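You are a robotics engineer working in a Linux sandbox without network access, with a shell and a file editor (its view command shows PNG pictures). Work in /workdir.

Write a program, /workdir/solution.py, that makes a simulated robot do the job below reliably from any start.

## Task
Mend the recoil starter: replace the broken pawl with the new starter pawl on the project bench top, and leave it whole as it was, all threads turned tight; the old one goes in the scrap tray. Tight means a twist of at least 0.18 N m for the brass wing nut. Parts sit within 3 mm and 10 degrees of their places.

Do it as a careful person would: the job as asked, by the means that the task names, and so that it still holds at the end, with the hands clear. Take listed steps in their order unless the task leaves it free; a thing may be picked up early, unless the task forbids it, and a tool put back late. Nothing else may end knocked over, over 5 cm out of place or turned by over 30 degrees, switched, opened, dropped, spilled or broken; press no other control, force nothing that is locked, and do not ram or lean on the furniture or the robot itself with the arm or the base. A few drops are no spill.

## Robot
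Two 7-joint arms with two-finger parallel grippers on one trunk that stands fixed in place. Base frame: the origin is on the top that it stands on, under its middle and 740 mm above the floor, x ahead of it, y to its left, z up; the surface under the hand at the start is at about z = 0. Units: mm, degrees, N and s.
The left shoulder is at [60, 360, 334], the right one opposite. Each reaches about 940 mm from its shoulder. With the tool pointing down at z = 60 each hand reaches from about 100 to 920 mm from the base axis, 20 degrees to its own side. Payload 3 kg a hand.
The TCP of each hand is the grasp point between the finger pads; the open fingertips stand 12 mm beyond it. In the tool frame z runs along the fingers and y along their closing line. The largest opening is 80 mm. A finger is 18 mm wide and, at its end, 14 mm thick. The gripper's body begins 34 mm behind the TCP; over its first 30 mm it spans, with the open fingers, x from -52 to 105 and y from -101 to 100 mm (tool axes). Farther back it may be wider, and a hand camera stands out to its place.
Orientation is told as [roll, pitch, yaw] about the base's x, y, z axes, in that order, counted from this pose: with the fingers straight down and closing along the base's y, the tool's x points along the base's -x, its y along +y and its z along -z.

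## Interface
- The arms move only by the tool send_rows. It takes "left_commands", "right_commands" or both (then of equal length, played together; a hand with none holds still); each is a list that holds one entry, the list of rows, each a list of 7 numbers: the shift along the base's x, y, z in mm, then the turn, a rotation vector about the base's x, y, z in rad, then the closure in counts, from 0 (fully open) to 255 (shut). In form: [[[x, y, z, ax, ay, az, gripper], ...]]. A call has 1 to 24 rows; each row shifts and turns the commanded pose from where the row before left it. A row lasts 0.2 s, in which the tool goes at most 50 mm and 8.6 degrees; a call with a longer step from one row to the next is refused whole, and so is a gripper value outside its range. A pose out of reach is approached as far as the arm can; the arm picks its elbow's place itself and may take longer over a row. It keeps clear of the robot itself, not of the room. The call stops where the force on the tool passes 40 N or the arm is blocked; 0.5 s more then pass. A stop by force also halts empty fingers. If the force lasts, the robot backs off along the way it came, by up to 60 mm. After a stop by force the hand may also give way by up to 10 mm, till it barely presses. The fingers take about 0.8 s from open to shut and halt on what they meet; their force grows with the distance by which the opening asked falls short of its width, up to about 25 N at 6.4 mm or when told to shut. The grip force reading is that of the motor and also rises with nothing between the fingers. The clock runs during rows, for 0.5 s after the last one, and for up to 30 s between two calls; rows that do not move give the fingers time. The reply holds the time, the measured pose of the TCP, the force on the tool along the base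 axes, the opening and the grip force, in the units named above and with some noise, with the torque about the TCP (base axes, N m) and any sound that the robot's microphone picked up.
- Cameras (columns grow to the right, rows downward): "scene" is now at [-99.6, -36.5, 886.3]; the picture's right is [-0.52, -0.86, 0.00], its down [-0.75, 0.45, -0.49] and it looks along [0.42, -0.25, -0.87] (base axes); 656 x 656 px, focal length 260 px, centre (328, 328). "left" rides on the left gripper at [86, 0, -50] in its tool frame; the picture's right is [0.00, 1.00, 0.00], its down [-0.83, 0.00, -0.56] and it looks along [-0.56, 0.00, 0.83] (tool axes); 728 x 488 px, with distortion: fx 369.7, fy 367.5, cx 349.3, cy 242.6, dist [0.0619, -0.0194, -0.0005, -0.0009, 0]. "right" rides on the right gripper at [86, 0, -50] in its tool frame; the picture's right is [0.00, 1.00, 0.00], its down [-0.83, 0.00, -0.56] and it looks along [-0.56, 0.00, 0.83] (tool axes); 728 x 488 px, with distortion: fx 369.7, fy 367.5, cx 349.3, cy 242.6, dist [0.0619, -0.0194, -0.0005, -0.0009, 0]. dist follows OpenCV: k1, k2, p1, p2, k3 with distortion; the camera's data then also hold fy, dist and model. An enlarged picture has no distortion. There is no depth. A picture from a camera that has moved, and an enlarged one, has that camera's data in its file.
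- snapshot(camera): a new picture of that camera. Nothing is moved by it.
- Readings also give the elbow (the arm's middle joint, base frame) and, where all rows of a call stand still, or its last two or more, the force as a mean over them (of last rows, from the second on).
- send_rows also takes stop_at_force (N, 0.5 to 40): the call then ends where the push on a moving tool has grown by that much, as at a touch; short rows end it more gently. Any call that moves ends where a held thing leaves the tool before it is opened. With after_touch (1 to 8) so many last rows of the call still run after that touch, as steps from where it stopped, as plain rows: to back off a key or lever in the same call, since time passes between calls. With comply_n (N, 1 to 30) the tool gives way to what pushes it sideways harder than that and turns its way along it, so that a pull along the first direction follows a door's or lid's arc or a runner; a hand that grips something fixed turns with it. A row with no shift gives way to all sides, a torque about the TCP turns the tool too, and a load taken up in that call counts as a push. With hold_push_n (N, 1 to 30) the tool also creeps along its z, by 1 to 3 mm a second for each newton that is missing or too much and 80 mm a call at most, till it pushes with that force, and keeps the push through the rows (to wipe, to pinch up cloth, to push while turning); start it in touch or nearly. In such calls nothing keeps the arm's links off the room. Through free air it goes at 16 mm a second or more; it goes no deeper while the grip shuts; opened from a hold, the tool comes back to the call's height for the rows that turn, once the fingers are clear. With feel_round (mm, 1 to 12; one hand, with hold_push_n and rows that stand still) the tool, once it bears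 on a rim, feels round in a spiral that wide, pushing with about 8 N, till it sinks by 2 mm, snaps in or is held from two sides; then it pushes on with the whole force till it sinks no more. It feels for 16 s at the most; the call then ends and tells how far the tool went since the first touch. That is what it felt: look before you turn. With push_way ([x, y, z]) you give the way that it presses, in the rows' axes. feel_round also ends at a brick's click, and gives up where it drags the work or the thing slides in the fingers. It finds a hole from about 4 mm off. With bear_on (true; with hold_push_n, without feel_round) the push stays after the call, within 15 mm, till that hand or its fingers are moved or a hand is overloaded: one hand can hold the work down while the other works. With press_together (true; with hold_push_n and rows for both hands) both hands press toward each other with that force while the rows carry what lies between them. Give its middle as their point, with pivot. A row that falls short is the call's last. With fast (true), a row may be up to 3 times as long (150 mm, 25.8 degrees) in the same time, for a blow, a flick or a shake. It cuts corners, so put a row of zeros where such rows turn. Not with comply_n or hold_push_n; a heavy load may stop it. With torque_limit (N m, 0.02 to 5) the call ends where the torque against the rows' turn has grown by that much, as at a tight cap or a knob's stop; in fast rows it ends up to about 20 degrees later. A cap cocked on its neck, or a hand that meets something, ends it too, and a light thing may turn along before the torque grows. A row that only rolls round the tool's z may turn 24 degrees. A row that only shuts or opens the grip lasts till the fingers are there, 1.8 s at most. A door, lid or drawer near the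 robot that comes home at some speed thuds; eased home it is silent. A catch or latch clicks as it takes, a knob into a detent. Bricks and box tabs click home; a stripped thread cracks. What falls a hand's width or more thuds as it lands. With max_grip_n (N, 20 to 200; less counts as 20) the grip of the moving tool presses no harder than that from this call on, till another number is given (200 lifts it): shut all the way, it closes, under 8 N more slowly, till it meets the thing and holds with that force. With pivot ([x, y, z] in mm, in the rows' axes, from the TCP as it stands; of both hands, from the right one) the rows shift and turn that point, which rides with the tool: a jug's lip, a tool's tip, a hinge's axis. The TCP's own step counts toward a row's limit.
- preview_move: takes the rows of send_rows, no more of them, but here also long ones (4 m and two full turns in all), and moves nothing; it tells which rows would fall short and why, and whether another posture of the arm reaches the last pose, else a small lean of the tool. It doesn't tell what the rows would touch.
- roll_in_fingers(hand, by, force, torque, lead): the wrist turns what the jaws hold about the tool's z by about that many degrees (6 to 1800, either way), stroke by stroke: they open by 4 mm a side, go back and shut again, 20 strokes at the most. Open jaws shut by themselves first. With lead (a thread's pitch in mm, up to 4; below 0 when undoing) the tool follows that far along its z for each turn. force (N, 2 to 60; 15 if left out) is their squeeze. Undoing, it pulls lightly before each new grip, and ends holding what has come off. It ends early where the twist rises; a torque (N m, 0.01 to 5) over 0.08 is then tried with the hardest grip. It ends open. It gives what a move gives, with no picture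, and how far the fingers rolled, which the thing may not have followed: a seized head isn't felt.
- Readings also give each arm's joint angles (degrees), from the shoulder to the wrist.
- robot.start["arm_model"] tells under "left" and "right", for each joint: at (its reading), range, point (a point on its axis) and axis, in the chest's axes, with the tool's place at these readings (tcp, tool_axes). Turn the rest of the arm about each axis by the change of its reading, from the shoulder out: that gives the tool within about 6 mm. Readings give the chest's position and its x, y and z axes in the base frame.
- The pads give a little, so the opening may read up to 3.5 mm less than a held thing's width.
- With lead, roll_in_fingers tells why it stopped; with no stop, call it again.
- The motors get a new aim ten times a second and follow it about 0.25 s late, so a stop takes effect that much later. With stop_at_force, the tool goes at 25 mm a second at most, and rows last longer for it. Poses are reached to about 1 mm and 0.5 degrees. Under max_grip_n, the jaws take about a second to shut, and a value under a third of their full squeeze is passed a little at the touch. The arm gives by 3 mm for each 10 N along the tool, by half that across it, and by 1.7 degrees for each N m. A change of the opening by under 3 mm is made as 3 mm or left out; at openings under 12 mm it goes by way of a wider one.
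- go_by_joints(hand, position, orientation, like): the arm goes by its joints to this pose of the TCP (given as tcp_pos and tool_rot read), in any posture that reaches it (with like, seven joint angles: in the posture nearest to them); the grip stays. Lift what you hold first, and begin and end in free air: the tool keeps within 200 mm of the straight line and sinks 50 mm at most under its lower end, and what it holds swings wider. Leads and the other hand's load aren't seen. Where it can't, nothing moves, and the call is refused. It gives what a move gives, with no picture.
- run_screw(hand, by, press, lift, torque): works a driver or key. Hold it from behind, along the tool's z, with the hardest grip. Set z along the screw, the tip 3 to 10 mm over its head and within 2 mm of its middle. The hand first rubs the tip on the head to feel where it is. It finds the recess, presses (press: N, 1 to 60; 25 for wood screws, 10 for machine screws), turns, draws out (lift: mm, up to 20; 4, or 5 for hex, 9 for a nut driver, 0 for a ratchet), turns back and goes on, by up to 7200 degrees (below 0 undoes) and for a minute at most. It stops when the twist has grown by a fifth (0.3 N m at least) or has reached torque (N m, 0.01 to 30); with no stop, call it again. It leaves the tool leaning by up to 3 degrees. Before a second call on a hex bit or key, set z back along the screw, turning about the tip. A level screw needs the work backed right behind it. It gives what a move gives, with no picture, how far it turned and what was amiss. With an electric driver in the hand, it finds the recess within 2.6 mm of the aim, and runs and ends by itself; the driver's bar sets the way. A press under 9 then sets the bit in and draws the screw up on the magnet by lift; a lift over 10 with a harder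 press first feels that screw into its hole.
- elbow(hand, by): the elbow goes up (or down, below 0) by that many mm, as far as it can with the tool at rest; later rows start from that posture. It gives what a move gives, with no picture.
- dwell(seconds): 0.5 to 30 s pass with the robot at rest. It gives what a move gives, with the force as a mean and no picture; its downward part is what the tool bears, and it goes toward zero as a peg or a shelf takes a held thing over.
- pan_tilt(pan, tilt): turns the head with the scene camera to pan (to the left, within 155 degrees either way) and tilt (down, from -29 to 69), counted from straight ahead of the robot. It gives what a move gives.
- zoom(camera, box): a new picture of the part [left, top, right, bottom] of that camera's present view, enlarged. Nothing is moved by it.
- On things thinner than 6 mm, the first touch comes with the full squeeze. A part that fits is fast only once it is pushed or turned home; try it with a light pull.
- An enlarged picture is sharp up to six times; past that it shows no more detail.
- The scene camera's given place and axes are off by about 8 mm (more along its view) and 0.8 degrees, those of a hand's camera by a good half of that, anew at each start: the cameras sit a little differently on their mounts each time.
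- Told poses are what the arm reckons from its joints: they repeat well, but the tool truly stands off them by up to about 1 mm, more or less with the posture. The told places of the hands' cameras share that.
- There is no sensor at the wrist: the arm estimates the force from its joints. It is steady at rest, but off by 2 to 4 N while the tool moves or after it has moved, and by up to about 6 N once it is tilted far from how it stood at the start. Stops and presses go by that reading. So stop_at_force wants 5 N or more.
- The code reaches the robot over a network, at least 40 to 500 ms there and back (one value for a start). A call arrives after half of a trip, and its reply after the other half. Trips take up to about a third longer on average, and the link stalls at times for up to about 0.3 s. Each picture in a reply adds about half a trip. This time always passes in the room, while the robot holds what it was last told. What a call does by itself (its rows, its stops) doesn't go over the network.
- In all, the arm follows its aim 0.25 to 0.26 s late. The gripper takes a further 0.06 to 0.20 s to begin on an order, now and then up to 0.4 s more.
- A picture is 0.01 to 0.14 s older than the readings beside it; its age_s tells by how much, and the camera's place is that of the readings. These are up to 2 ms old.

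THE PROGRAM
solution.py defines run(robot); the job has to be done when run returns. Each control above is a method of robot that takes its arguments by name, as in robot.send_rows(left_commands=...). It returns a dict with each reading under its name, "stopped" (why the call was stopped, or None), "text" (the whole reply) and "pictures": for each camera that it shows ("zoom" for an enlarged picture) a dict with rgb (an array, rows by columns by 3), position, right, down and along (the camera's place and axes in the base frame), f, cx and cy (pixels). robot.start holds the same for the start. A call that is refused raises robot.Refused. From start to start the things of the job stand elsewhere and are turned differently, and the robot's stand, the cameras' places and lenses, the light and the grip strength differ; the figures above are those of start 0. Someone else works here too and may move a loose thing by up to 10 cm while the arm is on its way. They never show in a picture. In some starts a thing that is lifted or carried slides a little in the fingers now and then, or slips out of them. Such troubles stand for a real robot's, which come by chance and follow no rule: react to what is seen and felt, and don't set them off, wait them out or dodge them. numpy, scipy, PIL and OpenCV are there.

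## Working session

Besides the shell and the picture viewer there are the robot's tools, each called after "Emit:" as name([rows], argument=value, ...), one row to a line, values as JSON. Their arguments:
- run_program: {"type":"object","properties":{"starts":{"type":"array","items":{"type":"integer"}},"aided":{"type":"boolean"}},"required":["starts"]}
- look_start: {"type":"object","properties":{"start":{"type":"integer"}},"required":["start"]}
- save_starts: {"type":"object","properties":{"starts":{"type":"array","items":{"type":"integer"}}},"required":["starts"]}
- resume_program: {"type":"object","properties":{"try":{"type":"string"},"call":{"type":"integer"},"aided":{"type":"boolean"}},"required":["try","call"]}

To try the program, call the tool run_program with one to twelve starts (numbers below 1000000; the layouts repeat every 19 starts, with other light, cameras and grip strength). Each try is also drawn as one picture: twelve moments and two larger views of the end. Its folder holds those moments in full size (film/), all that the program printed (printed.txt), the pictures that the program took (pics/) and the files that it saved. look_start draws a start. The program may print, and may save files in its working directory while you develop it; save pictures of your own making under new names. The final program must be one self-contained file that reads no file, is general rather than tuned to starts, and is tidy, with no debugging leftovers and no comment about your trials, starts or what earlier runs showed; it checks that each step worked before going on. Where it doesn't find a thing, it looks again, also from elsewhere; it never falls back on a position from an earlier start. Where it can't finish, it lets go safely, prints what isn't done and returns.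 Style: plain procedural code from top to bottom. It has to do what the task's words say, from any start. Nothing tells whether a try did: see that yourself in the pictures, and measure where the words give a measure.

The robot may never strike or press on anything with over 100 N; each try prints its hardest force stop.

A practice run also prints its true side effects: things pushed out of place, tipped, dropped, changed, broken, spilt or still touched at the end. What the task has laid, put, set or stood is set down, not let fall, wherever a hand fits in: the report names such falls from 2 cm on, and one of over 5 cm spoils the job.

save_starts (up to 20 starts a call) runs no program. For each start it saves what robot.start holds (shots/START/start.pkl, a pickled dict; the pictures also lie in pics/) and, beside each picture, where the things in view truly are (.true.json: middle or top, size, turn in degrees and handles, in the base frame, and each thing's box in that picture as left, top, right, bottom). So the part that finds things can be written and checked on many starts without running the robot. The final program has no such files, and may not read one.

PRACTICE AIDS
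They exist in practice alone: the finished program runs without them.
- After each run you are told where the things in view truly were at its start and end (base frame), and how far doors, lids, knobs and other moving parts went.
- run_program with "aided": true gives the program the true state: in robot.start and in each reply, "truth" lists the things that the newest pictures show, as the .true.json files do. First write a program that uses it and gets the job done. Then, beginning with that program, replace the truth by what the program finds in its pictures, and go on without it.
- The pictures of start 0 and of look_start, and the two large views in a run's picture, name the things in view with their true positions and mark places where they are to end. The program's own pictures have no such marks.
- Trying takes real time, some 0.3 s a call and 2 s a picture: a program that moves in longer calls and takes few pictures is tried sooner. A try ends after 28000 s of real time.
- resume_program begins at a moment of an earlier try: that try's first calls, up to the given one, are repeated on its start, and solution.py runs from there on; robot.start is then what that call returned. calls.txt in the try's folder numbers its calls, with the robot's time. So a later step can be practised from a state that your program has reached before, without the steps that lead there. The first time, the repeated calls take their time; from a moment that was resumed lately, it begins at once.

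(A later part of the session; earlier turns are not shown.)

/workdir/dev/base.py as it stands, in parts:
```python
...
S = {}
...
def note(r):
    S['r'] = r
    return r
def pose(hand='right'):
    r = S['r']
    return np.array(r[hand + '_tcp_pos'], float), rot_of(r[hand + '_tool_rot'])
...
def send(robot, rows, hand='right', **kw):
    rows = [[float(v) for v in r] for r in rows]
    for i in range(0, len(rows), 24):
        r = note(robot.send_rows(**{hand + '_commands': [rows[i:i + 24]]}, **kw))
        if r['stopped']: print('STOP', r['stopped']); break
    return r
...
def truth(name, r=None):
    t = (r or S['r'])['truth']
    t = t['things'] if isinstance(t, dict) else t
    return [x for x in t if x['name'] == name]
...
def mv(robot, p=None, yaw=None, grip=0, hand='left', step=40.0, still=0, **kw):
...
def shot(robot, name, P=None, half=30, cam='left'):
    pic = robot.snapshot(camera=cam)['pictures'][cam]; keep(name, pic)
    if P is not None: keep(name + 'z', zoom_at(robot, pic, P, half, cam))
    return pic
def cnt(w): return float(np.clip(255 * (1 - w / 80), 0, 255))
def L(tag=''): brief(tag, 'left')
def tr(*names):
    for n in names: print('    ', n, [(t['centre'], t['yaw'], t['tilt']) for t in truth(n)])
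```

Emit:
run_program(starts=[4], aided=true)

```text
start 4: the program ran to its end; ended at 56 s after 33 calls; force stops 0; side effects: starter nut is still touched; picture: runs/003_start4/film.png
truly, at the start (base frame, mm): recoil starter middle [385.0, -194.0, 44.0], turned -42.0 degrees; starter pawl middle [345.0, -158.0, 55.0], turned 138.0 degrees; guide plate middle [368.0, -179.0, 68.0], turned -42.0 degrees; starter pawl middle [185.0, -107.0, 18.0], turned -35.0 degrees; brass wing nut middle [368.0, -179.0, 83.0], turned -42.0 degrees; broken pawl middle [389.0, -203.0, 55.0], turned -42.0 degrees; scrap tray inside top [486.0, -448.0, 4.0], turned -41.0 degrees; scrap tray middle [486.0, -448.0, 15.0], turned -41.0 degrees; leaflet middle [677.0, -175.0, 133.0], turned -42.0 degrees; parts board middle [182.0, -112.0, 6.0], turned -35.0 degrees
truly, at the end (base frame, mm): recoil starter middle [385.0, -193.0, 44.0], turned -42.0 degrees; starter pawl middle [345.0, -157.0, 55.0], turned 138.0 degrees; guide plate middle [368.0, -178.0, 68.0], turned -42.0 degrees; starter pawl middle [185.0, -107.0, 18.0], turned -35.0 degrees; brass wing nut middle [368.0, -178.0, 83.0], turned 137.0 degrees; scrap tray inside top [486.0, -448.0, 4.0], turned -41.0 degrees; parts board middle [182.0, -112.0, 6.0], turned -35.0 degrees; leaflet middle [677.0, -175.0, 133.0], turned -42.0 degrees; scrap tray middle [486.0, -448.0, 15.0], turned -41.0 degrees
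 plate [([368.0, -179.0, 68.0], -42.0, 0)]
turn t 45.9 [367.5, -179.3, 89.5] [-0.1, 0.0, -162.0] F [0.1, -4.8, 0.0] T [0.3, 0.08, 0.07] w 17.1 g 26.8 [39.4, 34.7, 21.5, 110.6, -19.8, 38.3, -88.8] None
     brass wing nut [([369.0, -179.0, 83.0], 18.0, 0)]
     recoil starter [([385.0, -193.0, 44.0], -42.0, 0)]
     guide plate [([369.0, -179.0, 68.0], -42.0, 0)]
turn t 48.1 [367.5, -179.7, 89.5] [-0.1, -0.1, -132.0] F [0.3, -2.2, -1.5] T [-0.01, 0.02, 0.29] w 17.1 g 26.6 [44.3, 33.7, 16.4, 110.8, -14.7, 37.5, -62.2] None
     brass wing nut [([369.0, -179.0, 83.0], 48.0, 0)]
     recoil starter [([385.0, -193.0, 44.0], -42.0, 0)]
     guide plate [([369.0, -179.0, 68.0], -42.0, 0)]
turn t 50.3 [367.9, -179.4, 89.6] [-0.2, -0.2, -101.8] F [0.1, -4.8, -1.4] T [-0.09, -0.07, 0.02] w 17.1 g 27.2 [49.3, 33.0, 11.2, 111.1, -9.8, 36.8, -35.3] None
     brass wing nut [([368.0, -178.0, 83.0], 78.0, 0)]
     recoil starter [([385.0, -193.0, 44.0], -42.0, 0)]
     guide plate [([368.0, -178.0, 68.0], -42.0, 0)]
turn t 52.4 [368.7, -179.3, 89.6] [-0.3, -0.1, -72.2] F [-0.5, -5.6, -0.3] T [0.05, -0.06, 0.0] w 17.1 g 27.2 [54.3, 32.6, 6.0, 111.1, -4.9, 36.6, -8.8] None
     brass wing nut [([368.0, -178.0, 83.0], 108.0, 0)]
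     recoil starter [([385.0, -193.0, 44.0], -42.0, 0)]
     guide plate [([368.0, -178.0, 68.0], -42.0, 0)]
turn t 54.6 [369.2, -179.0, 89.7] [-0.5, -0.1, -42.1] F [1.8, -2.8, 1.4] T [0.2, 0.16, 0.16] w 17.1 g 26.7 [59.4, 32.3, 0.8, 111.4, 0.0, 36.0, 17.9] None
     brass wing nut [([368.0, -178.0, 83.0], 137.0, 0)]
     recoil starter [([385.0, -193.0, 44.0], -42.0, 0)]
     guide plate [([368.0, -178.0, 68.0], -42.0, 0)]
clock: 54.6
left_tcp_pos: [369.2, -179.0, 89.7]
left_tool_rot: [-0.5, -0.1, -42.1]
left_contact_force: [1.8, -2.8, 1.4]
left_mean force: [1.95, -3.12, 1.22]
left_torque: [0.2, 0.16, 0.16]
left_width: 17.1
left_grasp_force: 26.7
left_joint angles: [59.4, 32.3, 0.8, 111.4, 0.0, 36.0, 17.9]
left_elbow: [181.0, 154.0, 557.1]
right_tcp_pos: [449.9, -620.4, 350.0]
right_tool_rot: [0.0, 0.0, 0.0]
right_contact_force: [-0.4, 0.5, 0.0]
right_mean force: [-0.45, 0.43, -0.03]
right_torque: [-0.02, 0.2, 0.07]
right_width: 80.2
right_grasp_force: 0.2
right_joint angles: [-21.4, -14.6, -11.6, 131.7, -3.2, 62.6, -31.2]
right_elbow: [53.2, -375.1, 660.0]
left joints allow a turn about the tool's z of: [260.0, -130.0]
chest position: [-0.1, -0.2, 334.0]
chest axes: [[1.0, 0.0, 0.0], [0.0, 1.0, 0.0], [0.0, 0.0, 1.0]]
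head pan, tilt: [-29.2, 60.8]
```

```bash
cd /workdir; head -20 runs/003_start4/printed.txt; cat > dev/mont.py <<'EOF'
import sys, cv2, numpy as np
# mont.py out cols width files...
out, cols, w = sys.argv[1], int(sys.argv[2]), int(sys.argv[3])
ims=[]
for f in sys.argv[4:]:
    im=cv2.imread(f)
    if im is None: print('missing',f); continue
    im=cv2.resize(im,(w,int(im.shape[0]*w/im.shape[1])),interpolation=cv2.INTER_AREA)
    cv2.putText(im,'/'.join(f.split('/')[-2:])[-34:],(3,14),0,0.45,(0,255,255),1)
    ims.append(im)
rows=[]
for i in range(0,len(ims),cols):
    r=ims[i:i+cols]; h=max(x.shape[0] for x in r)
    r=[np.pad(x,((0,h-x.shape[0]),(0,0),(0,0))) for x in r]
    while len(r)<cols: r.append(r[0]*0)
    rows.append(np.hstack(r))
cv2.imwrite(out,np.vstack(rows))
EOF
cd runs/003_start4; python3 ../../dev/mont.py ../../pics/a.png 2 728 np0z.png np1z.png shut.png shutz.png; python3 ../../dev/mont.py ../../pics/b.png 2 728 n0.png n0z.png n1z.png n2z.png
```

```text
 t 2.2 [450.1, -620.9, 350.0] [0.1, 0.0, 0.0] F [0.2, 0.5, -0.4] T [-0.05, 0.28, 0.06] w 80.2 g 0.1 [-21.4, -14.5, -11.6, 131.6, -3.2, 62.7, -31.3] None
 t 4.3 [367.4, -178.9, 320.2] [0.0, -0.2, 0.0] F [-3.2, -2.0, -0.4] T [0.22, -0.24, 0.09] w 80.2 g 0.0 [48.9, 13.3, 12.5, 103.3, -3.3, 63.7, 62.5] None
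 t 6.3 [308.8, -238.6, 320.5] [0.0, 0.1, 40.1] F [-0.9, 0.2, 0.3] T [0.18, -0.1, 0.07] w 80.2 g 0.0 [57.6, 18.3, 11.2, 96.1, -3.8, 65.9, 109.9] None
 t 10.6 [185.4, -107.8, 199.3] [0.0, -0.1, -60.2] F [-0.3, 1.1, -0.8] T [0.02, -0.04, 0.1] w 80.2 g 0.0 [52.7, 0.9, 22.2, 139.4, -0.6, 39.6, 15.2] None
 t 12.3 [184.4, -106.1, 60.3] [0.0, 0.1, -60.0] F [-0.2, 0.5, -0.1] T [0.09, -0.03, 0.05] w 80.2 g 0.1 [58.3, 21.3, 14.5, 139.4, -15.0, 20.6, 25.9] None
 t 17.2 [185.1, -106.5, 60.4] [0.2, 0.1, -149.9] F [-0.4, 2.1, -3.0] T [-0.22, -0.06, 0.02] w 80.2 g 0.0 [39.1, 24.8, 31.1, 138.2, -33.3, 23.5, -51.0] None
 t 21.0 [184.6, -106.4, 60.0] [-0.2, -0.1, -149.7] F [-0.7, 2.4, -2.8] T [-0.23, 0.02, 0.08] w 0.0 g 20.9 [38.8, 25.0, 31.5, 138.1, -32.7, 23.9, -51.4] None
 t 25.9 [184.9, -107.5, 201.1] [0.1, 0.2, -60.1] F [1.1, 0.7, -0.8] T [-0.01, 0.1, -0.12] w 80.2 g 0.0 [41.2, 0.8, 33.9, 139.3, -0.8, 40.2, 15.5] None
 t 31.1 [367.6, -178.1, 197.6] [-0.2, -0.1, 137.7] F [1.0, 0.9, -2.3] T [-0.16, 0.12, 0.07] w 46.0 g 0.2 [23.8, 26.8, 39.7, 109.9, -22.0, 51.1, -147.8] None
 t 32.6 [367.6, -179.6, 110.4] [0.2, -0.1, 137.9] F [2.1, 1.8, -0.2] T [-0.15, 0.25, 0.05] w 46.0 g 0.1 [27.4, 35.9, 34.6, 110.2, -29.0, 42.8, -143.3] None
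 t 36.3 [367.7, -177.8, 89.3] [0.2, 0.0, 137.9] F [0.2, 0.2, 0.6] T [0.0, 0.16, 0.14] w 46.0 g 0.1 [28.3, 38.1, 33.2, 110.2, -30.8, 40.8, -142.3] None
gripped t 40.1 [367.7, -178.1, 89.1] [-0.2, -0.2, 138.0] F [-1.6, 3.3, 0.7] T [-0.04, 0.21, 0.13] w 17.1 g 26.5 [28.6, 38.2, 33.0, 109.9, -30.9, 41.2, -142.1] None
turn t 43.7 [367.5, -178.8, 89.3] [-0.1, 0.2, 168.3] F [-0.4, -3.8, -2.3] T [0.25, 0.01, 0.15] w 17.1 g 27.0 [33.4, 36.3, 27.9, 110.4, -26.2, 39.5, -114.5] None
     brass wing nut [([368.0, -179.0, 83.0], -12.0, 0)]
     recoil starter [([385.0, -193.0, 44.0], -42.0, 0)]
     guide plate [([368.0, -179.0, 68.0], -42.0, 0)]
turn t 45.9 [367.5, -179.3, 89.5] [-0.1, 0.0, -162.0] F [0.1, -4.8, 0.0] T [0.3, 0.08, 0.07] w 17.1 g 26.8 [39.4, 34.7, 21.5, 110.6, -19.8, 38.3, -88.8] None
     brass wing nut [([369.0, -179.0, 83.0], 18.0, 0)]
     recoil starter [([385.0, -193.0, 44.0], -42.0, 0)]
     guide plate [([369.0, -179.0, 68.0], -42.0, 0)]
```

View /workdir/pics/a.png

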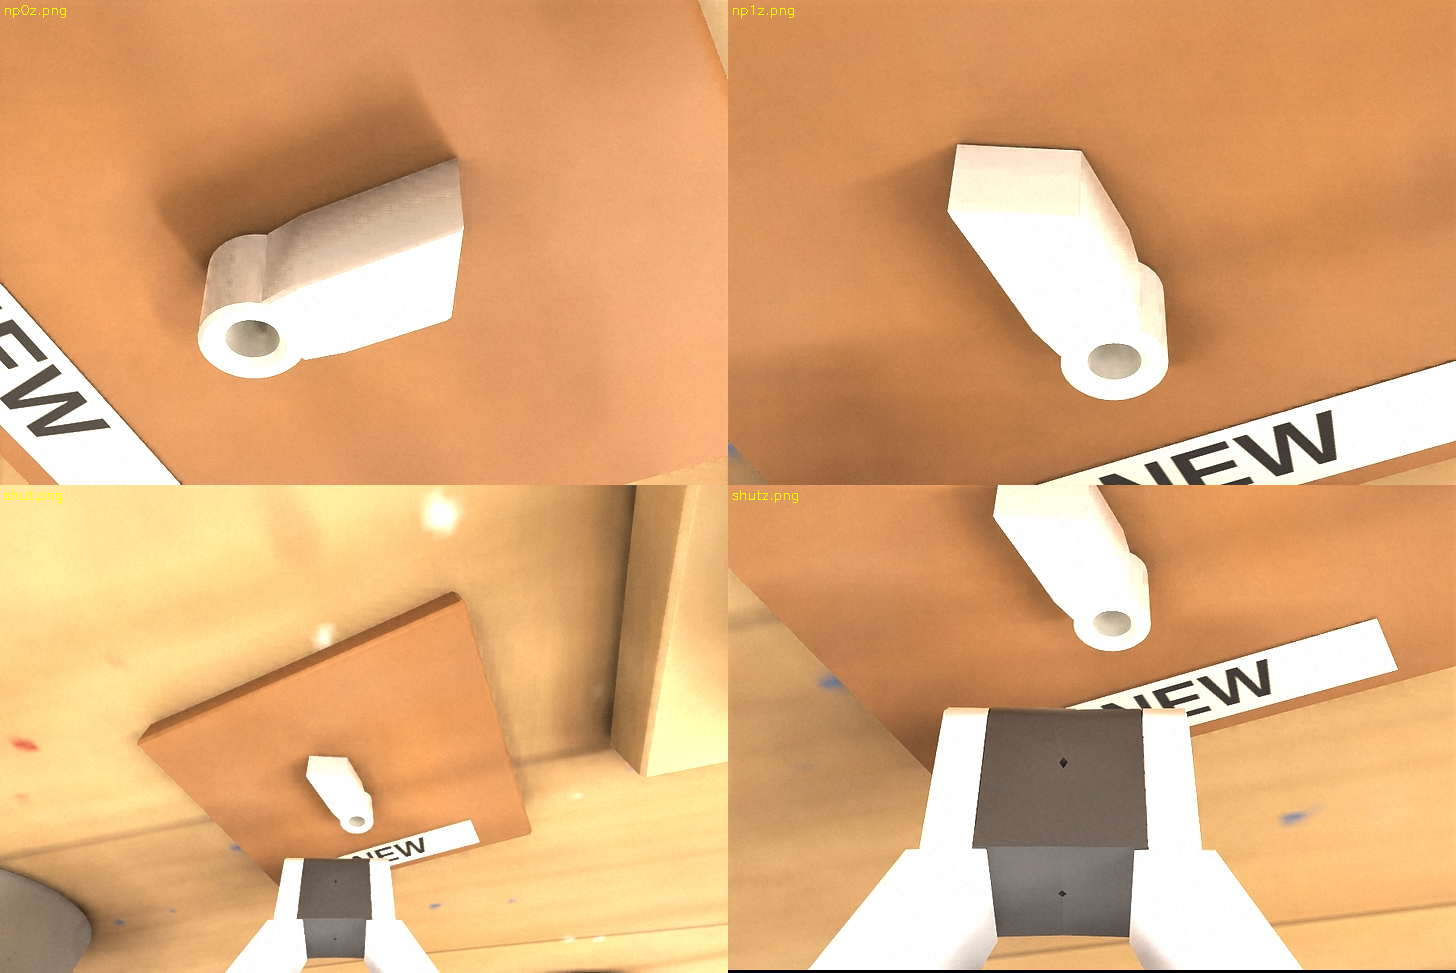

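View /workdir/pics/b.png

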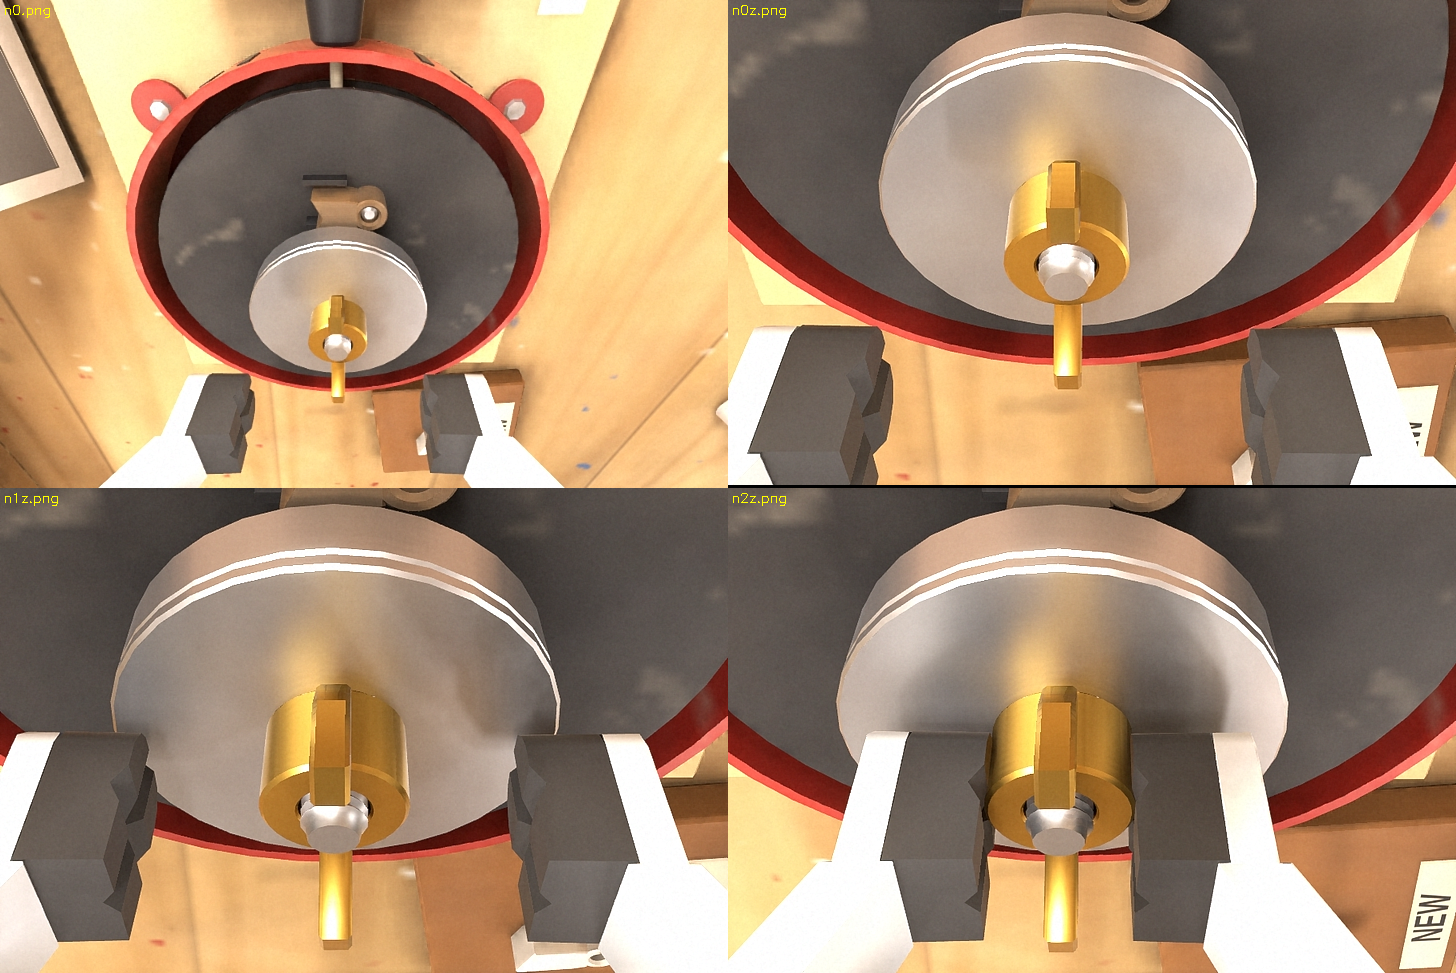

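View /workdir/runs/003_start4/lf.png

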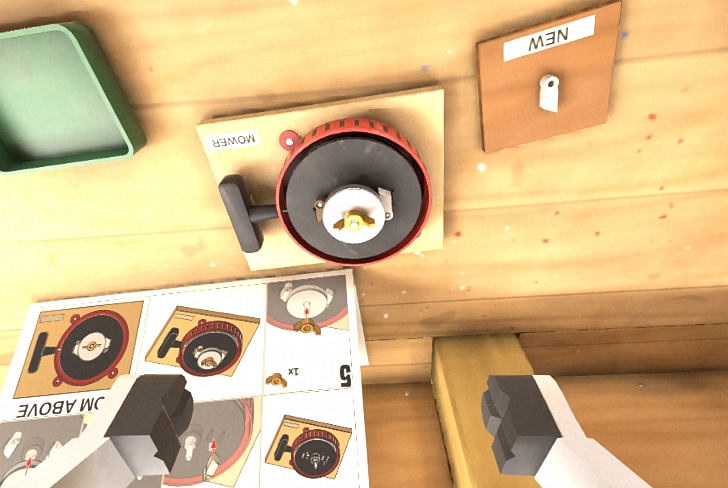

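```bash
cd /workdir; cat > dev/e3.py <<'EOF'
def run(robot):
    note(robot.start)
    gp = np.array([368.0,-178.5,68])
    Z=[0,0,0,0,0,0]
    for k in range(16):
        p0 = pose('left')[0]
        r = send(robot, [[0,0,0.75,0,0,0,255]]*2 + [Z+[255]]*3, 'left'); print('pull', r['left_mean force'], pose('left')[0]-p0); tr('brass wing nut', 'recoil starter')
        if r['left_mean force'][2] > -2.0 and k > 0:
            r = send(robot, [[0,0,0.75,0,0,0,255]]*2 + [Z+[255]]*3, 'left'); print('pull2', r['left_mean force'], pose('left')[0]-p0); tr('brass wing nut', 'recoil starter')
            if r['left_mean force'][2] > -2.5: break
            send(robot, [[0,0,-1.5,0,0,0,255]], 'left')
        send(robot, [[0,0,-1.5,0,0,0,255]] + [Z+[cnt(46)]]*3, 'left')
        r = send(robot, [[0,0,0,0,0,-np.radians(22.5),cnt(46)]]*8 + [Z+[cnt(46)]], 'left'); L('back')
        r = send(robot, [Z+[255]], 'left'); L('shut')
        r = send(robot, [[0,0,0.625/8,0,0,np.radians(22.5),255]]*8 + [Z+[255]]*2, 'left'); L('turned %d' % k); tr('brass wing nut', 'recoil starter')
    shot(robot, 'off0', pose('left')[0], 35)
    r = send(robot, [[0,0,2,0,0,0,255]]*10, 'left', stop_at_force=6); L('lift'); tr('brass wing nut', 'recoil starter')
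    shot(robot, 'off1', pose('left')[0]-[0,0,10], 35)
    print(r['text'])
    send(robot, [[0,0,20,0,0,0,255]]*2, 'left'); L('up')
    for d in [[0,0,0],[0,0,0],[0.3,0,0],[0.3,0,0],[0.3,0,0],[0.3,0,0],[-0.3,0,0],[-0.3,0,0],[-0.3,0,0],[-0.3,0,0],[0,0.3,0],[0,0.3,0],[0,0.3,0],[0,-0.3,0],[0,-0.3,0],[0,-0.3,0],[0,0,-0.3],[0,0,-0.3],[0,0,-0.3],[0,0,-5],[0,0,-5],[0,0,5],[0,0,5],[5,0,0],[-5,0,0],[0,5,0],[0,-5,0]]:
        send(robot, [d+[0,0,0,255]], 'left'); r=S['r']; print(d, r['left_tcp_pos'], r['left_tool_rot'], r['left_contact_force'])
EOF
cat dev/base.py dev/e3.py > solution.py; tail -3 runs/003_start4/calls.txt
```

```text
31 54.6 s send_rows
32 55.1 s snapshot
33 55.8 s zoom
```

Emit:
resume_program(try="003_start4", call=31, aided=true)

```text
start 4: the program ran to its end; ended at 236 s after 95 calls; force stops 0; side effects: starter nut is still touched; picture: runs/004_start4/film.png
truly, at the start (base frame, mm): recoil starter middle [385.0, -194.0, 44.0], turned -42.0 degrees; starter pawl middle [345.0, -158.0, 55.0], turned 138.0 degrees; guide plate middle [368.0, -179.0, 68.0], turned -42.0 degrees; starter pawl middle [185.0, -107.0, 18.0], turned -35.0 degrees; brass wing nut middle [368.0, -179.0, 83.0], turned -42.0 degrees; broken pawl middle [389.0, -203.0, 55.0], turned -42.0 degrees; scrap tray inside top [486.0, -448.0, 4.0], turned -41.0 degrees; scrap tray middle [486.0, -448.0, 15.0], turned -41.0 degrees; leaflet middle [677.0, -175.0, 133.0], turned -42.0 degrees; parts board middle [182.0, -112.0, 6.0], turned -35.0 degrees
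truly, at the end (base frame, mm): recoil starter middle [385.0, -192.0, 44.0], turned -42.0 degrees; starter pawl middle [345.0, -157.0, 55.0], turned 138.0 degrees; guide plate middle [368.0, -178.0, 68.0], turned -42.0 degrees; starter pawl middle [185.0, -107.0, 18.0], turned -35.0 degrees; brass wing nut middle [368.0, -179.0, 153.0], turned 137.0 degrees; scrap tray inside top [486.0, -448.0, 4.0], turned -41.0 degrees; parts board middle [182.0, -112.0, 6.0], turned -35.0 degrees; leaflet middle [677.0, -175.0, 133.0], turned -42.0 degrees; scrap tray middle [486.0, -448.0, 15.0], turned -41.0 degrees
_tool_rot: [0.0, 0.0, 0.0]
right_contact_force: [-0.6, 0.6, 0.0]
right_torque: [-0.05, 0.19, 0.08]
right_width: 80.2
right_grasp_force: 0.1
right_joint angles: [-21.4, -14.6, -11.6, 131.7, -3.2, 62.6, -31.1]
right_elbow: [53.0, -374.8, 659.9]
left joints allow a turn about the tool's z of: [260.0, -130.0]
chest position: [-0.1, -0.2, 334.0]
chest axes: [[1.0, 0.0, 0.0], [0.0, 1.0, 0.0], [0.0, 0.0, 1.0]]
head pan, tilt: [-29.2, 60.8]
up t 203.8 [367.6, -177.8, 163.4] [-0.3, 0.1, -42.0] F [0.6, -0.7, 0.6] T [0.11, 0.01, 0.0] w 16.7 g 27.2 [58.4, 24.2, 1.9, 111.6, -0.6, 44.2, 18.6] None
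[0, 0, 0] [367.8, -178.0, 163.4] [-0.3, 0.1, -42.0] [0.4, -0.6, 0.5]
[0, 0, 0] [367.8, -178.0, 163.4] [-0.3, 0.1, -42.0] [0.5, -0.6, 0.5]
[0.3, 0, 0] [368.5, -178.4, 163.3] [-0.3, 0.1, -42.0] [0.2, -0.3, 0.8]
[0.3, 0, 0] [368.5, -178.5, 163.4] [-0.3, 0.1, -42.0] [0.2, -0.3, 0.8]
[0.3, 0, 0] [368.5, -178.5, 163.4] [-0.3, 0.1, -42.0] [0.2, -0.2, 0.8]
[0.3, 0, 0] [368.5, -178.5, 163.4] [-0.3, 0.1, -42.0] [0.2, -0.3, 0.8]
[-0.3, 0, 0] [368.5, -178.5, 163.4] [-0.3, 0.1, -42.0] [0.2, -0.2, 0.8]
[-0.3, 0, 0] [368.5, -178.5, 163.4] [-0.3, 0.1, -42.0] [0.2, -0.3, 0.8]
[-0.3, 0, 0] [368.5, -178.5, 163.4] [-0.3, 0.1, -42.0] [0.2, -0.4, 0.7]
[-0.3, 0, 0] [368.5, -178.5, 163.4] [-0.3, 0.1, -42.0] [0.2, -0.4, 0.7]
[0, 0.3, 0] [367.5, -178.0, 163.2] [-0.3, 0.1, -42.0] [0.8, -0.8, 0.4]
[0, 0.3, 0] [367.5, -178.0, 163.2] [-0.3, 0.1, -42.0] [0.9, -0.8, 0.5]
[0, 0.3, 0] [368.4, -177.1, 163.2] [-0.3, 0.1, -42.0] [1.4, -0.4, 1.2]
[0, -0.3, 0] [368.4, -177.1, 163.1] [-0.3, 0.1, -42.0] [1.4, -0.4, 1.1]
[0, -0.3, 0] [367.6, -178.2, 163.2] [-0.3, 0.1, -42.0] [1.6, -1.0, 1.1]
[0, -0.3, 0] [367.7, -178.2, 163.2] [-0.3, 0.1, -42.0] [1.7, -1.0, 1.1]
[0, 0, -0.3] [367.7, -178.2, 163.2] [-0.3, 0.1, -42.0] [1.6, -1.0, 1.1]
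[0, 0, -0.3] [367.7, -178.2, 163.2] [-0.3, 0.1, -42.0] [1.7, -0.9, 1.1]
[0, 0, -0.3] [367.7, -178.2, 163.2] [-0.3, 0.1, -42.0] [1.7, -0.9, 1.1]
[0, 0, -5] [367.9, -178.1, 157.6] [-0.3, 0.1, -42.0] [0.5, 0.7, 0.7]
[0, 0, -5] [367.8, -178.2, 152.0] [-0.3, 0.1, -42.0] [0.5, 0.2, -0.1]
[0, 0, 5] [367.8, -178.4, 157.4] [-0.3, 0.1, -42.0] [0.8, 1.4, 0.9]
[0, 0, 5] [367.6, -178.2, 162.6] [-0.3, 0.1, -42.0] [0.7, 1.7, -0.8]
[5, 0, 0] [372.9, -177.9, 162.1] [-0.3, 0.1, -42.0] [1.6, 1.3, -1.5]
[-5, 0, 0] [367.9, -178.1, 163.0] [-0.3, 0.0, -42.0] [0.3, 0.2, -1.9]
[0, 5, 0] [368.7, -173.4, 162.5] [-0.3, 0.0, -41.9] [0.8, 2.0, -1.5]
[0, -5, 0] [368.2, -178.5, 162.3] [-0.3, 0.1, -42.0] [0.3, 1.6, -1.3]
```

```bash
cd /workdir; grep -v "recoil starter" runs/004_start4/printed.txt | head -75 | cut -c1-170; cd runs/004_start4; python3 ../../dev/mont.py ../../pics/a.png 2 728 off0z.png off1z.png
```

```text
pull [2.99, -5.1, -1.95] [0. 0. 0.]
     brass wing nut [([368.0, -178.0, 83.0], 137.0, 0)]
back t 61.5 [367.9, -178.2, 89.4] [-0.5, 0.0, 137.8] F [-1.7, -0.2, -1.9] T [0.13, -0.14, 0.13] w 46.4 g 0.0 [29.0, 38.0, 32.7, 109.9, -31.1, 41.3, -141.9] None
shut t 63.1 [368.1, -178.0, 89.5] [-0.5, 0.0, 138.0] F [-0.9, 0.9, -1.9] T [0.14, -0.15, 0.1] w 17.1 g 27.3 [29.0, 38.0, 32.6, 109.9, -31.1, 41.3, -141.7] None
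turned 0 t 66.0 [368.7, -178.4, 90.0] [-0.4, -0.1, -41.8] F [2.3, -2.6, 0.0] T [0.05, -0.06, 0.12] w 17.1 g 27.4 [59.8, 32.2, 0.4, 111.5, 0.3, 36.1, 18.0] None
     brass wing nut [([368.0, -178.0, 84.0], -42.0, 0)]
pull [2.73, -3.57, -2.23] [0. 0. 0.]
     brass wing nut [([368.0, -178.0, 84.0], -43.0, 0)]
back t 73.0 [368.2, -177.9, 90.7] [-0.6, 0.3, 137.7] F [-0.4, -1.8, -1.1] T [0.16, -0.01, 0.06] w 46.4 g 0.2 [29.3, 37.6, 32.3, 110.1, -30.9, 41.0, -142.1] None
shut t 74.8 [368.2, -178.0, 90.8] [-0.5, 0.3, 137.9] F [-0.4, -1.6, -1.0] T [0.15, -0.02, 0.08] w 17.1 g 26.9 [29.3, 37.6, 32.3, 110.1, -30.8, 41.0, -142.0] None
turned 1 t 77.7 [368.5, -178.4, 91.5] [-0.4, 0.0, -42.2] F [-1.9, 0.9, 0.7] T [-0.09, -0.14, -0.02] w 17.1 g 26.5 [60.0, 32.0, 0.1, 111.5, 0.6, 36.4, 17.5] None
     brass wing nut [([368.0, -178.0, 85.0], 137.0, 0)]
pull [1.09, -2.03, -2.39] [0.  0.1 0. ]
     brass wing nut [([368.0, -178.0, 85.0], 137.0, 0)]
back t 84.7 [367.8, -178.4, 91.1] [-0.4, 0.3, 137.5] F [0.0, -0.5, -0.1] T [0.11, 0.06, -0.06] w 46.4 g 0.0 [28.8, 37.8, 32.9, 110.1, -31.2, 41.0, -142.1] None
shut t 86.3 [368.2, -178.1, 91.2] [-0.4, 0.3, 137.7] F [0.6, -0.4, 0.4] T [0.15, 0.02, -0.02] w 17.1 g 26.4 [28.8, 37.7, 32.9, 110.1, -31.1, 41.0, -142.0] None
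turned 2 t 89.3 [368.4, -178.4, 92.0] [-0.4, -0.1, -42.1] F [0.4, 1.1, -2.9] T [0.02, 0.0, 0.05] w 17.1 g 26.9 [59.3, 31.9, 0.9, 111.7, -0.1, 36.1, 18.1] None
     brass wing nut [([368.0, -178.0, 85.0], -43.0, 0)]
pull [1.34, 0.62, -5.57] [0. 0. 0.]
     brass wing nut [([368.0, -178.0, 85.0], -43.0, 0)]
back t 96.2 [368.0, -178.4, 92.2] [-0.6, 0.1, 138.0] F [0.2, 1.3, -0.9] T [-0.1, -0.01, 0.19] w 46.4 g 0.1 [29.3, 37.5, 32.3, 110.0, -30.5, 41.2, -142.1] None
shut t 97.7 [368.1, -178.3, 92.2] [-0.5, 0.1, 137.9] F [0.9, 2.2, -0.5] T [-0.16, 0.01, 0.19] w 17.1 g 26.9 [29.3, 37.5, 32.3, 110.1, -30.5, 41.2, -142.2] None
turned 3 t 100.7 [368.3, -178.4, 92.9] [-0.4, 0.1, -42.1] F [-1.8, 0.5, -0.5] T [-0.08, -0.1, 0.01] w 17.1 g 27.0 [60.1, 31.9, 0.1, 111.5, 0.7, 36.6, 17.5] None
     brass wing nut [([368.0, -178.0, 86.0], 137.0, 0)]
pull [-1.32, -0.11, -3.22] [0. 0. 0.]
     brass wing nut [([368.0, -178.0, 86.0], 137.0, 0)]
back t 107.6 [368.0, -177.9, 92.4] [-0.5, 0.2, 137.6] F [0.0, -0.4, -0.2] T [-0.01, -0.11, 0.04] w 46.4 g 0.1 [28.4, 37.7, 33.3, 110.1, -31.4, 41.3, -142.0] None
shut t 109.2 [367.9, -178.0, 93.7] [-0.5, 0.2, 137.7] F [0.3, -0.8, 2.1] T [0.03, -0.15, 0.03] w 17.1 g 26.6 [28.4, 37.6, 33.3, 110.2, -31.3, 41.4, -141.9] None
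turned 4 t 112.1 [368.5, -178.5, 94.5] [-0.5, -0.1, -41.8] F [-0.9, -2.0, 1.4] T [0.23, 0.05, -0.01] w 17.1 g 27.2 [59.1, 31.7, 1.0, 111.6, -0.2, 36.5, 18.3] None
     brass wing nut [([368.0, -178.0, 86.0], -43.0, 0)]
pull [-0.1, -2.99, -3.59] [0. 0. 0.]
     brass wing nut [([368.0, -178.0, 87.0], -43.0, 0)]
back t 119.1 [368.2, -178.0, 94.3] [-0.5, 0.1, 137.7] F [-1.7, 1.0, -1.6] T [0.01, -0.09, 0.14] w 46.4 g 0.0 [28.7, 37.4, 33.0, 110.1, -30.8, 41.5, -142.2] None
shut t 120.7 [368.0, -178.2, 94.4] [-0.5, 0.1, 137.9] F [-1.5, 0.9, -1.6] T [0.0, -0.1, 0.13] w 17.1 g 27.3 [28.8, 37.4, 32.9, 110.1, -30.7, 41.5, -142.1] None
turned 5 t 123.6 [368.5, -178.6, 95.1] [-0.4, 0.1, -42.0] F [-1.8, -1.0, -1.7] T [0.01, -0.09, 0.0] w 17.1 g 26.7 [59.5, 31.7, 0.7, 111.5, 0.1, 36.8, 17.9] None
     brass wing nut [([368.0, -178.0, 87.0], 137.0, 0)]
pull [-1.07, -1.47, -4.44] [0. 0. 0.]
     brass wing nut [([368.0, -178.0, 87.0], 137.0, 0)]
back t 130.6 [368.0, -178.4, 95.4] [-0.4, 0.3, 137.6] F [0.8, 0.2, -1.1] T [0.09, 0.05, 0.02] w 46.4 g 0.1 [29.4, 36.9, 32.2, 110.3, -30.0, 41.0, -142.8] None
shut t 132.2 [368.2, -178.2, 95.3] [-0.3, 0.3, 137.9] F [1.0, 0.4, -1.1] T [0.09, 0.06, 0.02] w 16.7 g 27.0 [29.4, 36.9, 32.2, 110.3, -29.9, 41.0, -142.6] None
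turned 6 t 135.2 [368.5, -178.4, 96.1] [-0.3, 0.0, -42.2] F [-0.1, 0.6, -1.8] T [-0.11, -0.12, -0.07] w 16.7 g 26.3 [60.0, 31.5, 0.2, 111.6, 0.2, 36.8, 17.8] None
     brass wing nut [([368.0, -178.0, 88.0], -43.0, 0)]
pull [0.28, -0.02, -4.54] [0. 0. 0.]
     brass wing nut [([368.0, -178.0, 88.0], -43.0, 0)]
back t 142.1 [369.0, -178.0, 95.6] [-0.4, 0.1, 137.7] F [-1.7, 0.7, -0.6] T [0.01, -0.41, 0.08] w 46.0 g 0.0 [28.3, 37.4, 33.4, 110.0, -30.8, 41.7, -142.3] None
shut t 143.7 [368.1, -178.1, 96.0] [-0.4, 0.1, 137.9] F [-1.4, 1.0, -0.5] T [0.04, -0.4, -0.13] w 16.7 g 26.6 [28.4, 37.3, 33.4, 110.2, -30.8, 41.6, -142.1] None
turned 7 t 146.7 [368.7, -178.4, 96.8] [-0.3, 0.1, -42.2] F [-1.8, 1.1, -0.5] T [-0.07, -0.13, 0.14] w 16.7 g 26.7 [58.9, 31.5, 1.3, 111.5, -0.7, 37.0, 18.4] None
     brass wing nut [([368.0, -178.0, 88.0], 137.0, 0)]
pull [-1.12, 0.65, -3.28] [0. 0. 0.]
     brass wing nut [([368.0, -178.0, 88.0], 137.0, 0)]
back t 153.6 [368.6, -177.9, 96.6] [-0.3, 0.3, 137.6] F [0.7, -0.1, -2.5] T [-0.02, -0.08, 0.17] w 46.0 g 0.1 [28.4, 37.1, 33.2, 110.4, -30.7, 41.3, -142.4] None
shut t 155.2 [368.4, -178.1, 96.6] [-0.3, 0.3, 137.8] F [0.4, -0.1, -2.3] T [-0.06, -0.07, 0.14] w 16.7 g 26.3 [28.5, 37.1, 33.2, 110.4, -30.6, 41.3, -142.3] None
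turned 8 t 158.2 [368.3, -178.4, 97.4] [-0.4, 0.1, -41.9] F [-1.8, 0.7, -0.6] T [-0.04, -0.18, -0.06] w 16.7 g 27.6 [59.1, 31.4, 1.0, 111.6, -0.3, 37.0, 18.3] None
     brass wing nut [([368.0, -178.0, 89.0], -43.0, 0)]
pull [-1.08, 0.4, -3.32] [0. 0. 0.]
     brass wing nut [([368.0, -178.0, 89.0], -43.0, 0)]
back t 165.1 [368.5, -177.9, 97.7] [-0.3, 0.3, 137.8] F [2.0, 1.4, 0.6] T [0.06, 0.07, 0.03] w 46.0 g 0.1 [28.7, 36.8, 32.9, 110.4, -30.3, 41.3, -142.5] None
shut t 166.7 [368.2, -178.2, 97.6] [-0.3, 0.3, 138.0] F [2.2, 1.3, 0.5] T [0.06, 0.17, -0.01] w 16.7 g 27.4 [28.7, 36.8, 32.9, 110.4, -30.2, 41.3, -142.3] None
turned 9 t 169.6 [368.4, -178.1, 98.5] [-0.3, 0.0, -42.2] F [0.0, 1.0, -1.3] T [-0.09, -0.02, -0.03] w 16.7 g 26.8 [59.3, 31.2, 0.9, 111.7, -0.2, 37.0, 18.0] None
     brass wing nut [([368.0, -178.0, 90.0], 136.0, 0)]
pull [0.74, 0.6, -4.21] [0. 0. 0.]
     brass wing nut [([368.0, -178.0, 90.0], 136.0, 0)]
back t 176.5 [367.9, -178.1, 98.2] [-0.4, 0.1, 137.7] F [-1.5, -0.5, -1.1] T [0.16, -0.1, 0.0] w 46.0 g 0.1 [29.2, 36.7, 32.5, 110.3, -29.6, 41.5, -143.0] None
shut t 178.1 [368.0, -178.0, 98.2] [-0.4, 0.1, 137.8] F [-0.7, 1.0, -1.2] T [0.1, -0.09, 0.04] w 16.7 g 27.4 [29.2, 36.6, 32.5, 110.3, -29.5, 41.5, -142.9] None
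turned 10 t 181.1 [368.7, -178.5, 99.1] [-0.4, -0.1, -41.9] F [4.0, -2.4, -0.8] T [0.03, 0.13, 0.09] w 16.7 g 27.1 [60.0, 31.2, 0.1, 111.7, 0.4, 37.0, 17.8] None
     brass wing nut [([368.0, -178.0, 90.0], -43.0, 0)]
pull [4.53, -3.48, -4.86] [-0.2  0.3  0. ]
     brass wing nut [([368.0, -178.0, 90.0], -43.0, 0)]
back t 188.0 [368.5, -178.3, 99.2] [-0.2, 0.2, 137.7] F [0.9, -0.9, 0.2] T [0.18, 0.12, 0.15] w 46.0 g 0.1 [28.2, 36.9, 33.5, 110.3, -30.3, 41.7, -142.6] None
shut t 189.6 [368.5, -178.3, 99.2] [-0.2, 0.2, 137.9] F [0.7, -0.8, 0.2] T [0.2, 0.1, 0.14] w 16.7 g 27.0 [28.3, 36.9, 33.5, 110.2, -30.3, 41.7, -142.4] None
turned 11 t 192.6 [367.9, -177.9, 99.8] [-0.3, 0.1, -41.9] F [0.8, 1.5, -0.6] T [0.01, 0.02, 0.0] w 16.7 g 27.4 [58.8, 31.0, 1.4, 111.7, -0.6, 37.2, 18.6] None
     brass wing nut [([368.0, -178.0, 91.0], 137.0, 0)]
pull [0.7, 0.54, -0.65] [ 0.  -0.1  1.7]
     brass wing nut [([368.0, -178.0, 93.0], 137.0, 0)]
pull2 [0.9, -0.19, -0.5] [ 0.  -0.2  3.1]
```

View /workdir/pics/a.png

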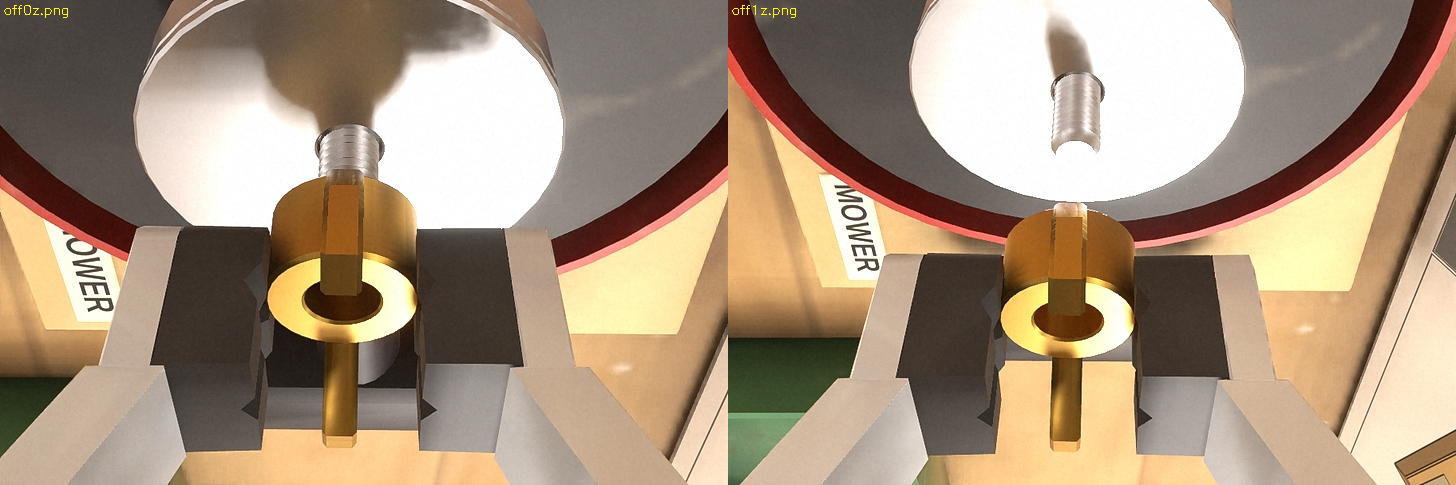

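```bash
cd /workdir; sed -n '96,102p;124,130p' runs/004_start4/calls.txt; cat > dev/e4.py <<'EOF'
def run(robot):
    note(robot.start)
    gp = np.array([368.0,-178.0,68]); yaw=-42
    Z=[0,0,0,0,0,0]
    mv(robot, [280,-20,125], -90, 255); L()
    mv(robot, [280,-20,28], -90, 255); L()
    r = send(robot, [[0,0,-1.5,0,0,0,255]]*12, 'left', stop_at_force=6); L('down'); tr('brass wing nut'); print(r['text'])
    shot(robot, 'nd0', pose('left')[0]-[0,0,10], 35)
    send(robot, [Z+[cnt(46)]], 'left'); L('open'); tr('brass wing nut')
    mv(robot, [280,-20,60], -90, cnt(46)); L(); tr('brass wing nut')
    shot(robot, 'nd1', [280,-20,10], 35)
    mv(robot, None, -180, cnt(46)); L()
    shot(robot, 'nd2', [280,-20,10], 35)
    mv(robot, [280,-20,130], yaw, 0); L()
    mv(robot, [gp[0],gp[1],130], yaw, 0); L()
    shot(robot, 'pl0', gp, 45)
    mv(robot, [gp[0],gp[1],90], yaw, 0); L()
    mv(robot, [gp[0],gp[1],75.5], yaw, 0, step=3, stop_at_force=6); L()
    shot(robot, 'pl1', gp, 45)
    send(robot, [Z+[255]], 'left'); L('shut'); tr('guide plate')
    shot(robot, 'pl2', gp, 45)
    r = send(robot, [[0,0,2,0,0,0,255]]*17, 'left', stop_at_force=8); L('lift'); tr('guide plate', 'recoil starter')
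    shot(robot, 'pl3', pose('left')[0]-[0,0,10], 45)
    mv(robot, [200,40,115], -90, 255); L()
    mv(robot, [200,40,25], -90, 255); L()
    r = send(robot, [[0,0,-1.5,0,0,0,255]]*12, 'left', stop_at_force=6); L('down'); tr('guide plate')
    shot(robot, 'pd0', pose('left')[0]-[0,0,10], 45)
    send(robot, [Z+[0]], 'left'); L('open'); tr('guide plate')
    mv(robot, [200,40,60], -90, 0); L(); tr('guide plate')
    shot(robot, 'pd1', [200,40,10], 45)
    mv(robot, [200,40,130], -90, 0); L()
    shot(robot, 'pd2')
    for i, a in enumerate([0, -45, -90, -135, -180]):
        mv(robot, [gp[0],gp[1],115], yaw + a, 0); L()
        shot(robot, 'in%d' % i, gp - [0,0,10], 45)
    bp = np.array(truth('broken pawl')[0]['centre'])
    for i, a in enumerate([-180, -90, 0]):
        mv(robot, [bp[0],bp[1],105], yaw + a, 0); L()
        shot(robot, 'bp%d' % i, bp, 20)
    print(S['r']['truth'])
EOF
cat dev/base.py dev/e4.py > solution.py
```

```text
96 200.9 s send_rows
97 201.4 s snapshot
98 202.1 s zoom
99 203.8 s send_rows
100 204.9 s send_rows
101 206.1 s send_rows
102 207.3 s send_rows
124 233.2 s send_rows
125 234.3 s send_rows
126 235.5 s send_rows
```

Emit:
resume_program(try="004_start4", call=98, aided=true)

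```text
start 4: the program ran to its end; ended at 289 s after 61 calls; force stops 0; side effects: none; picture: runs/005_start4/film.png
truly, at the start (base frame, mm): recoil starter middle [385.0, -194.0, 44.0], turned -42.0 degrees; starter pawl middle [345.0, -158.0, 55.0], turned 138.0 degrees; guide plate middle [368.0, -179.0, 68.0], turned -42.0 degrees; starter pawl middle [185.0, -107.0, 18.0], turned -35.0 degrees; brass wing nut middle [368.0, -179.0, 83.0], turned -42.0 degrees; broken pawl middle [389.0, -203.0, 55.0], turned -42.0 degrees; scrap tray inside top [486.0, -448.0, 4.0], turned -41.0 degrees; scrap tray middle [486.0, -448.0, 15.0], turned -41.0 degrees; leaflet middle [677.0, -175.0, 133.0], turned -42.0 degrees; parts board middle [182.0, -112.0, 6.0], turned -35.0 degrees
truly, at the end (base frame, mm): recoil starter middle [385.0, -192.0, 44.0], turned -42.0 degrees; starter pawl middle [345.0, -157.0, 55.0], turned 138.0 degrees; guide plate middle [199.0, 40.0, 6.0], turned -90.0 degrees; starter pawl middle [185.0, -107.0, 18.0], turned -35.0 degrees; brass wing nut middle [280.0, -21.0, 9.0], turned 89.0 degrees; broken pawl middle [389.0, -201.0, 55.0], turned -42.0 degrees; scrap tray inside top [486.0, -448.0, 4.0], turned -41.0 degrees; parts board middle [182.0, -112.0, 6.0], turned -35.0 degrees; scrap tray middle [486.0, -448.0, 15.0], turned -41.0 degrees; leaflet middle [677.0, -175.0, 133.0], turned -42.0 degrees
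1, 0.09] w 79.4 g 0.1 [43.1, 30.9, 17.8, 111.2, -14.1, 40.4, 27.1] None
 t 262.7 [368.4, -178.5, 114.8] [-0.1, -0.1, -87.0] F [1.4, 0.7, -0.3] T [0.06, 0.06, 0.14] w 79.4 g 0.0 [35.4, 32.6, 25.9, 111.0, -20.8, 41.0, -13.4] None
 t 266.3 [366.9, -178.1, 115.3] [0.2, 0.1, -132.2] F [-0.8, 1.4, -0.6] T [-0.1, -0.09, -0.02] w 79.4 g 0.0 [28.2, 34.7, 33.8, 110.8, -28.1, 42.7, -53.8] None
 t 269.9 [368.7, -177.8, 115.3] [0.0, -0.1, -176.9] F [-0.6, -0.4, -0.6] T [-0.02, -0.29, 0.19] w 79.4 g 0.0 [21.2, 38.2, 41.5, 109.9, -35.0, 45.4, -94.6] None
STOP stopped in row 6 (left hand): the arm was blocked (forearm on something outside); the commanded pose is now the measured one
 t 274.8 [363.5, -181.3, 118.8] [-0.1, 0.3, 137.4] F [0.1, 1.0, -1.4] T [-0.03, 0.07, 0.03] w 79.4 g 0.0 [19.6, 39.0, 44.1, 109.8, -37.6, 46.4, -138.1] stopped in row 6 (left hand): the arm was blocked (forearm on something outside); the commanded pose is now the measured one
 t 277.4 [388.7, -201.0, 104.9] [0.0, -0.3, 137.9] F [-2.3, -0.2, -2.4] T [0.02, -0.28, 0.09] w 79.4 g 0.0 [22.4, 44.5, 41.9, 101.9, -38.2, 49.2, -139.7] None
 t 282.3 [389.3, -201.2, 105.2] [-0.2, 0.2, -131.6] F [-2.4, 0.7, -2.2] T [0.2, -0.21, 0.17] w 79.4 g 0.1 [35.3, 38.4, 26.6, 103.1, -23.6, 44.3, -57.5] None
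 t 287.1 [388.9, -201.1, 105.4] [0.0, 0.2, -42.0] F [-0.4, 0.4, -1.2] T [0.02, -0.1, 0.05] w 79.4 g 0.0 [49.8, 35.2, 10.5, 103.9, -9.1, 41.9, 23.2] None
[{'name': 'recoil starter', 'centre': [385.0, -192.0, 44.0], 'size': [230.0, 176.0, 88.0], 'yaw': -42.0, 'tilt': 0, 'foot_top_z': [0.0, 88.0]}, {'name': 'starter pawl', 'centre': [345.0, -157.0, 55.0], 'size': [11.0, 31.0, 11.0], 'yaw': 138.0, 'tilt': 0, 'foot_top_z': [49.0, 60.0]}, {'name': 'starter pawl', 'centre': [185.0, -107.0, 18.0], 'size': [11.0, 31.0, 11.0], 'yaw': -35.0, 'tilt': 0, 'foot_top_z': [12.0, 23.0]}, {'name': 'broken pawl', 'centre': [389.0, -201.0, 55.0], 'size': [11.0, 23.0, 11.0], 'yaw': -42.0, 'tilt': 0, 'foot_top_z': [49.0, 60.0]}, {'name': 'scrap tray inside', 'top': [486.0, -448.0, 4.0], 'size': [130.0, 100.0], 'yaw': -41.0}, {'name': 'parts board', 'centre': [182.0, -112.0, 6.0], 'size': [110.0, 100.0, 12.0], 'yaw': -35.0, 'tilt': 0, 'foot_top_z': [0.0, 12.0]}, {'name': 'scrap tray', 'centre': [486.0, -448.0, 15.0], 'size': [140.0, 110.0, 30.0], 'yaw': -41.0, 'tilt': 0, 'foot_top_z': [0.0, 30.0]}, {'name': 'leaflet', 'centre': [677.0, -175.0, 133.0], 'size': [420.0, 193.0, 265.0], 'yaw': -42.0, 'tilt': 0, 'foot_top_z': [0.0, 265.0]}]
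```

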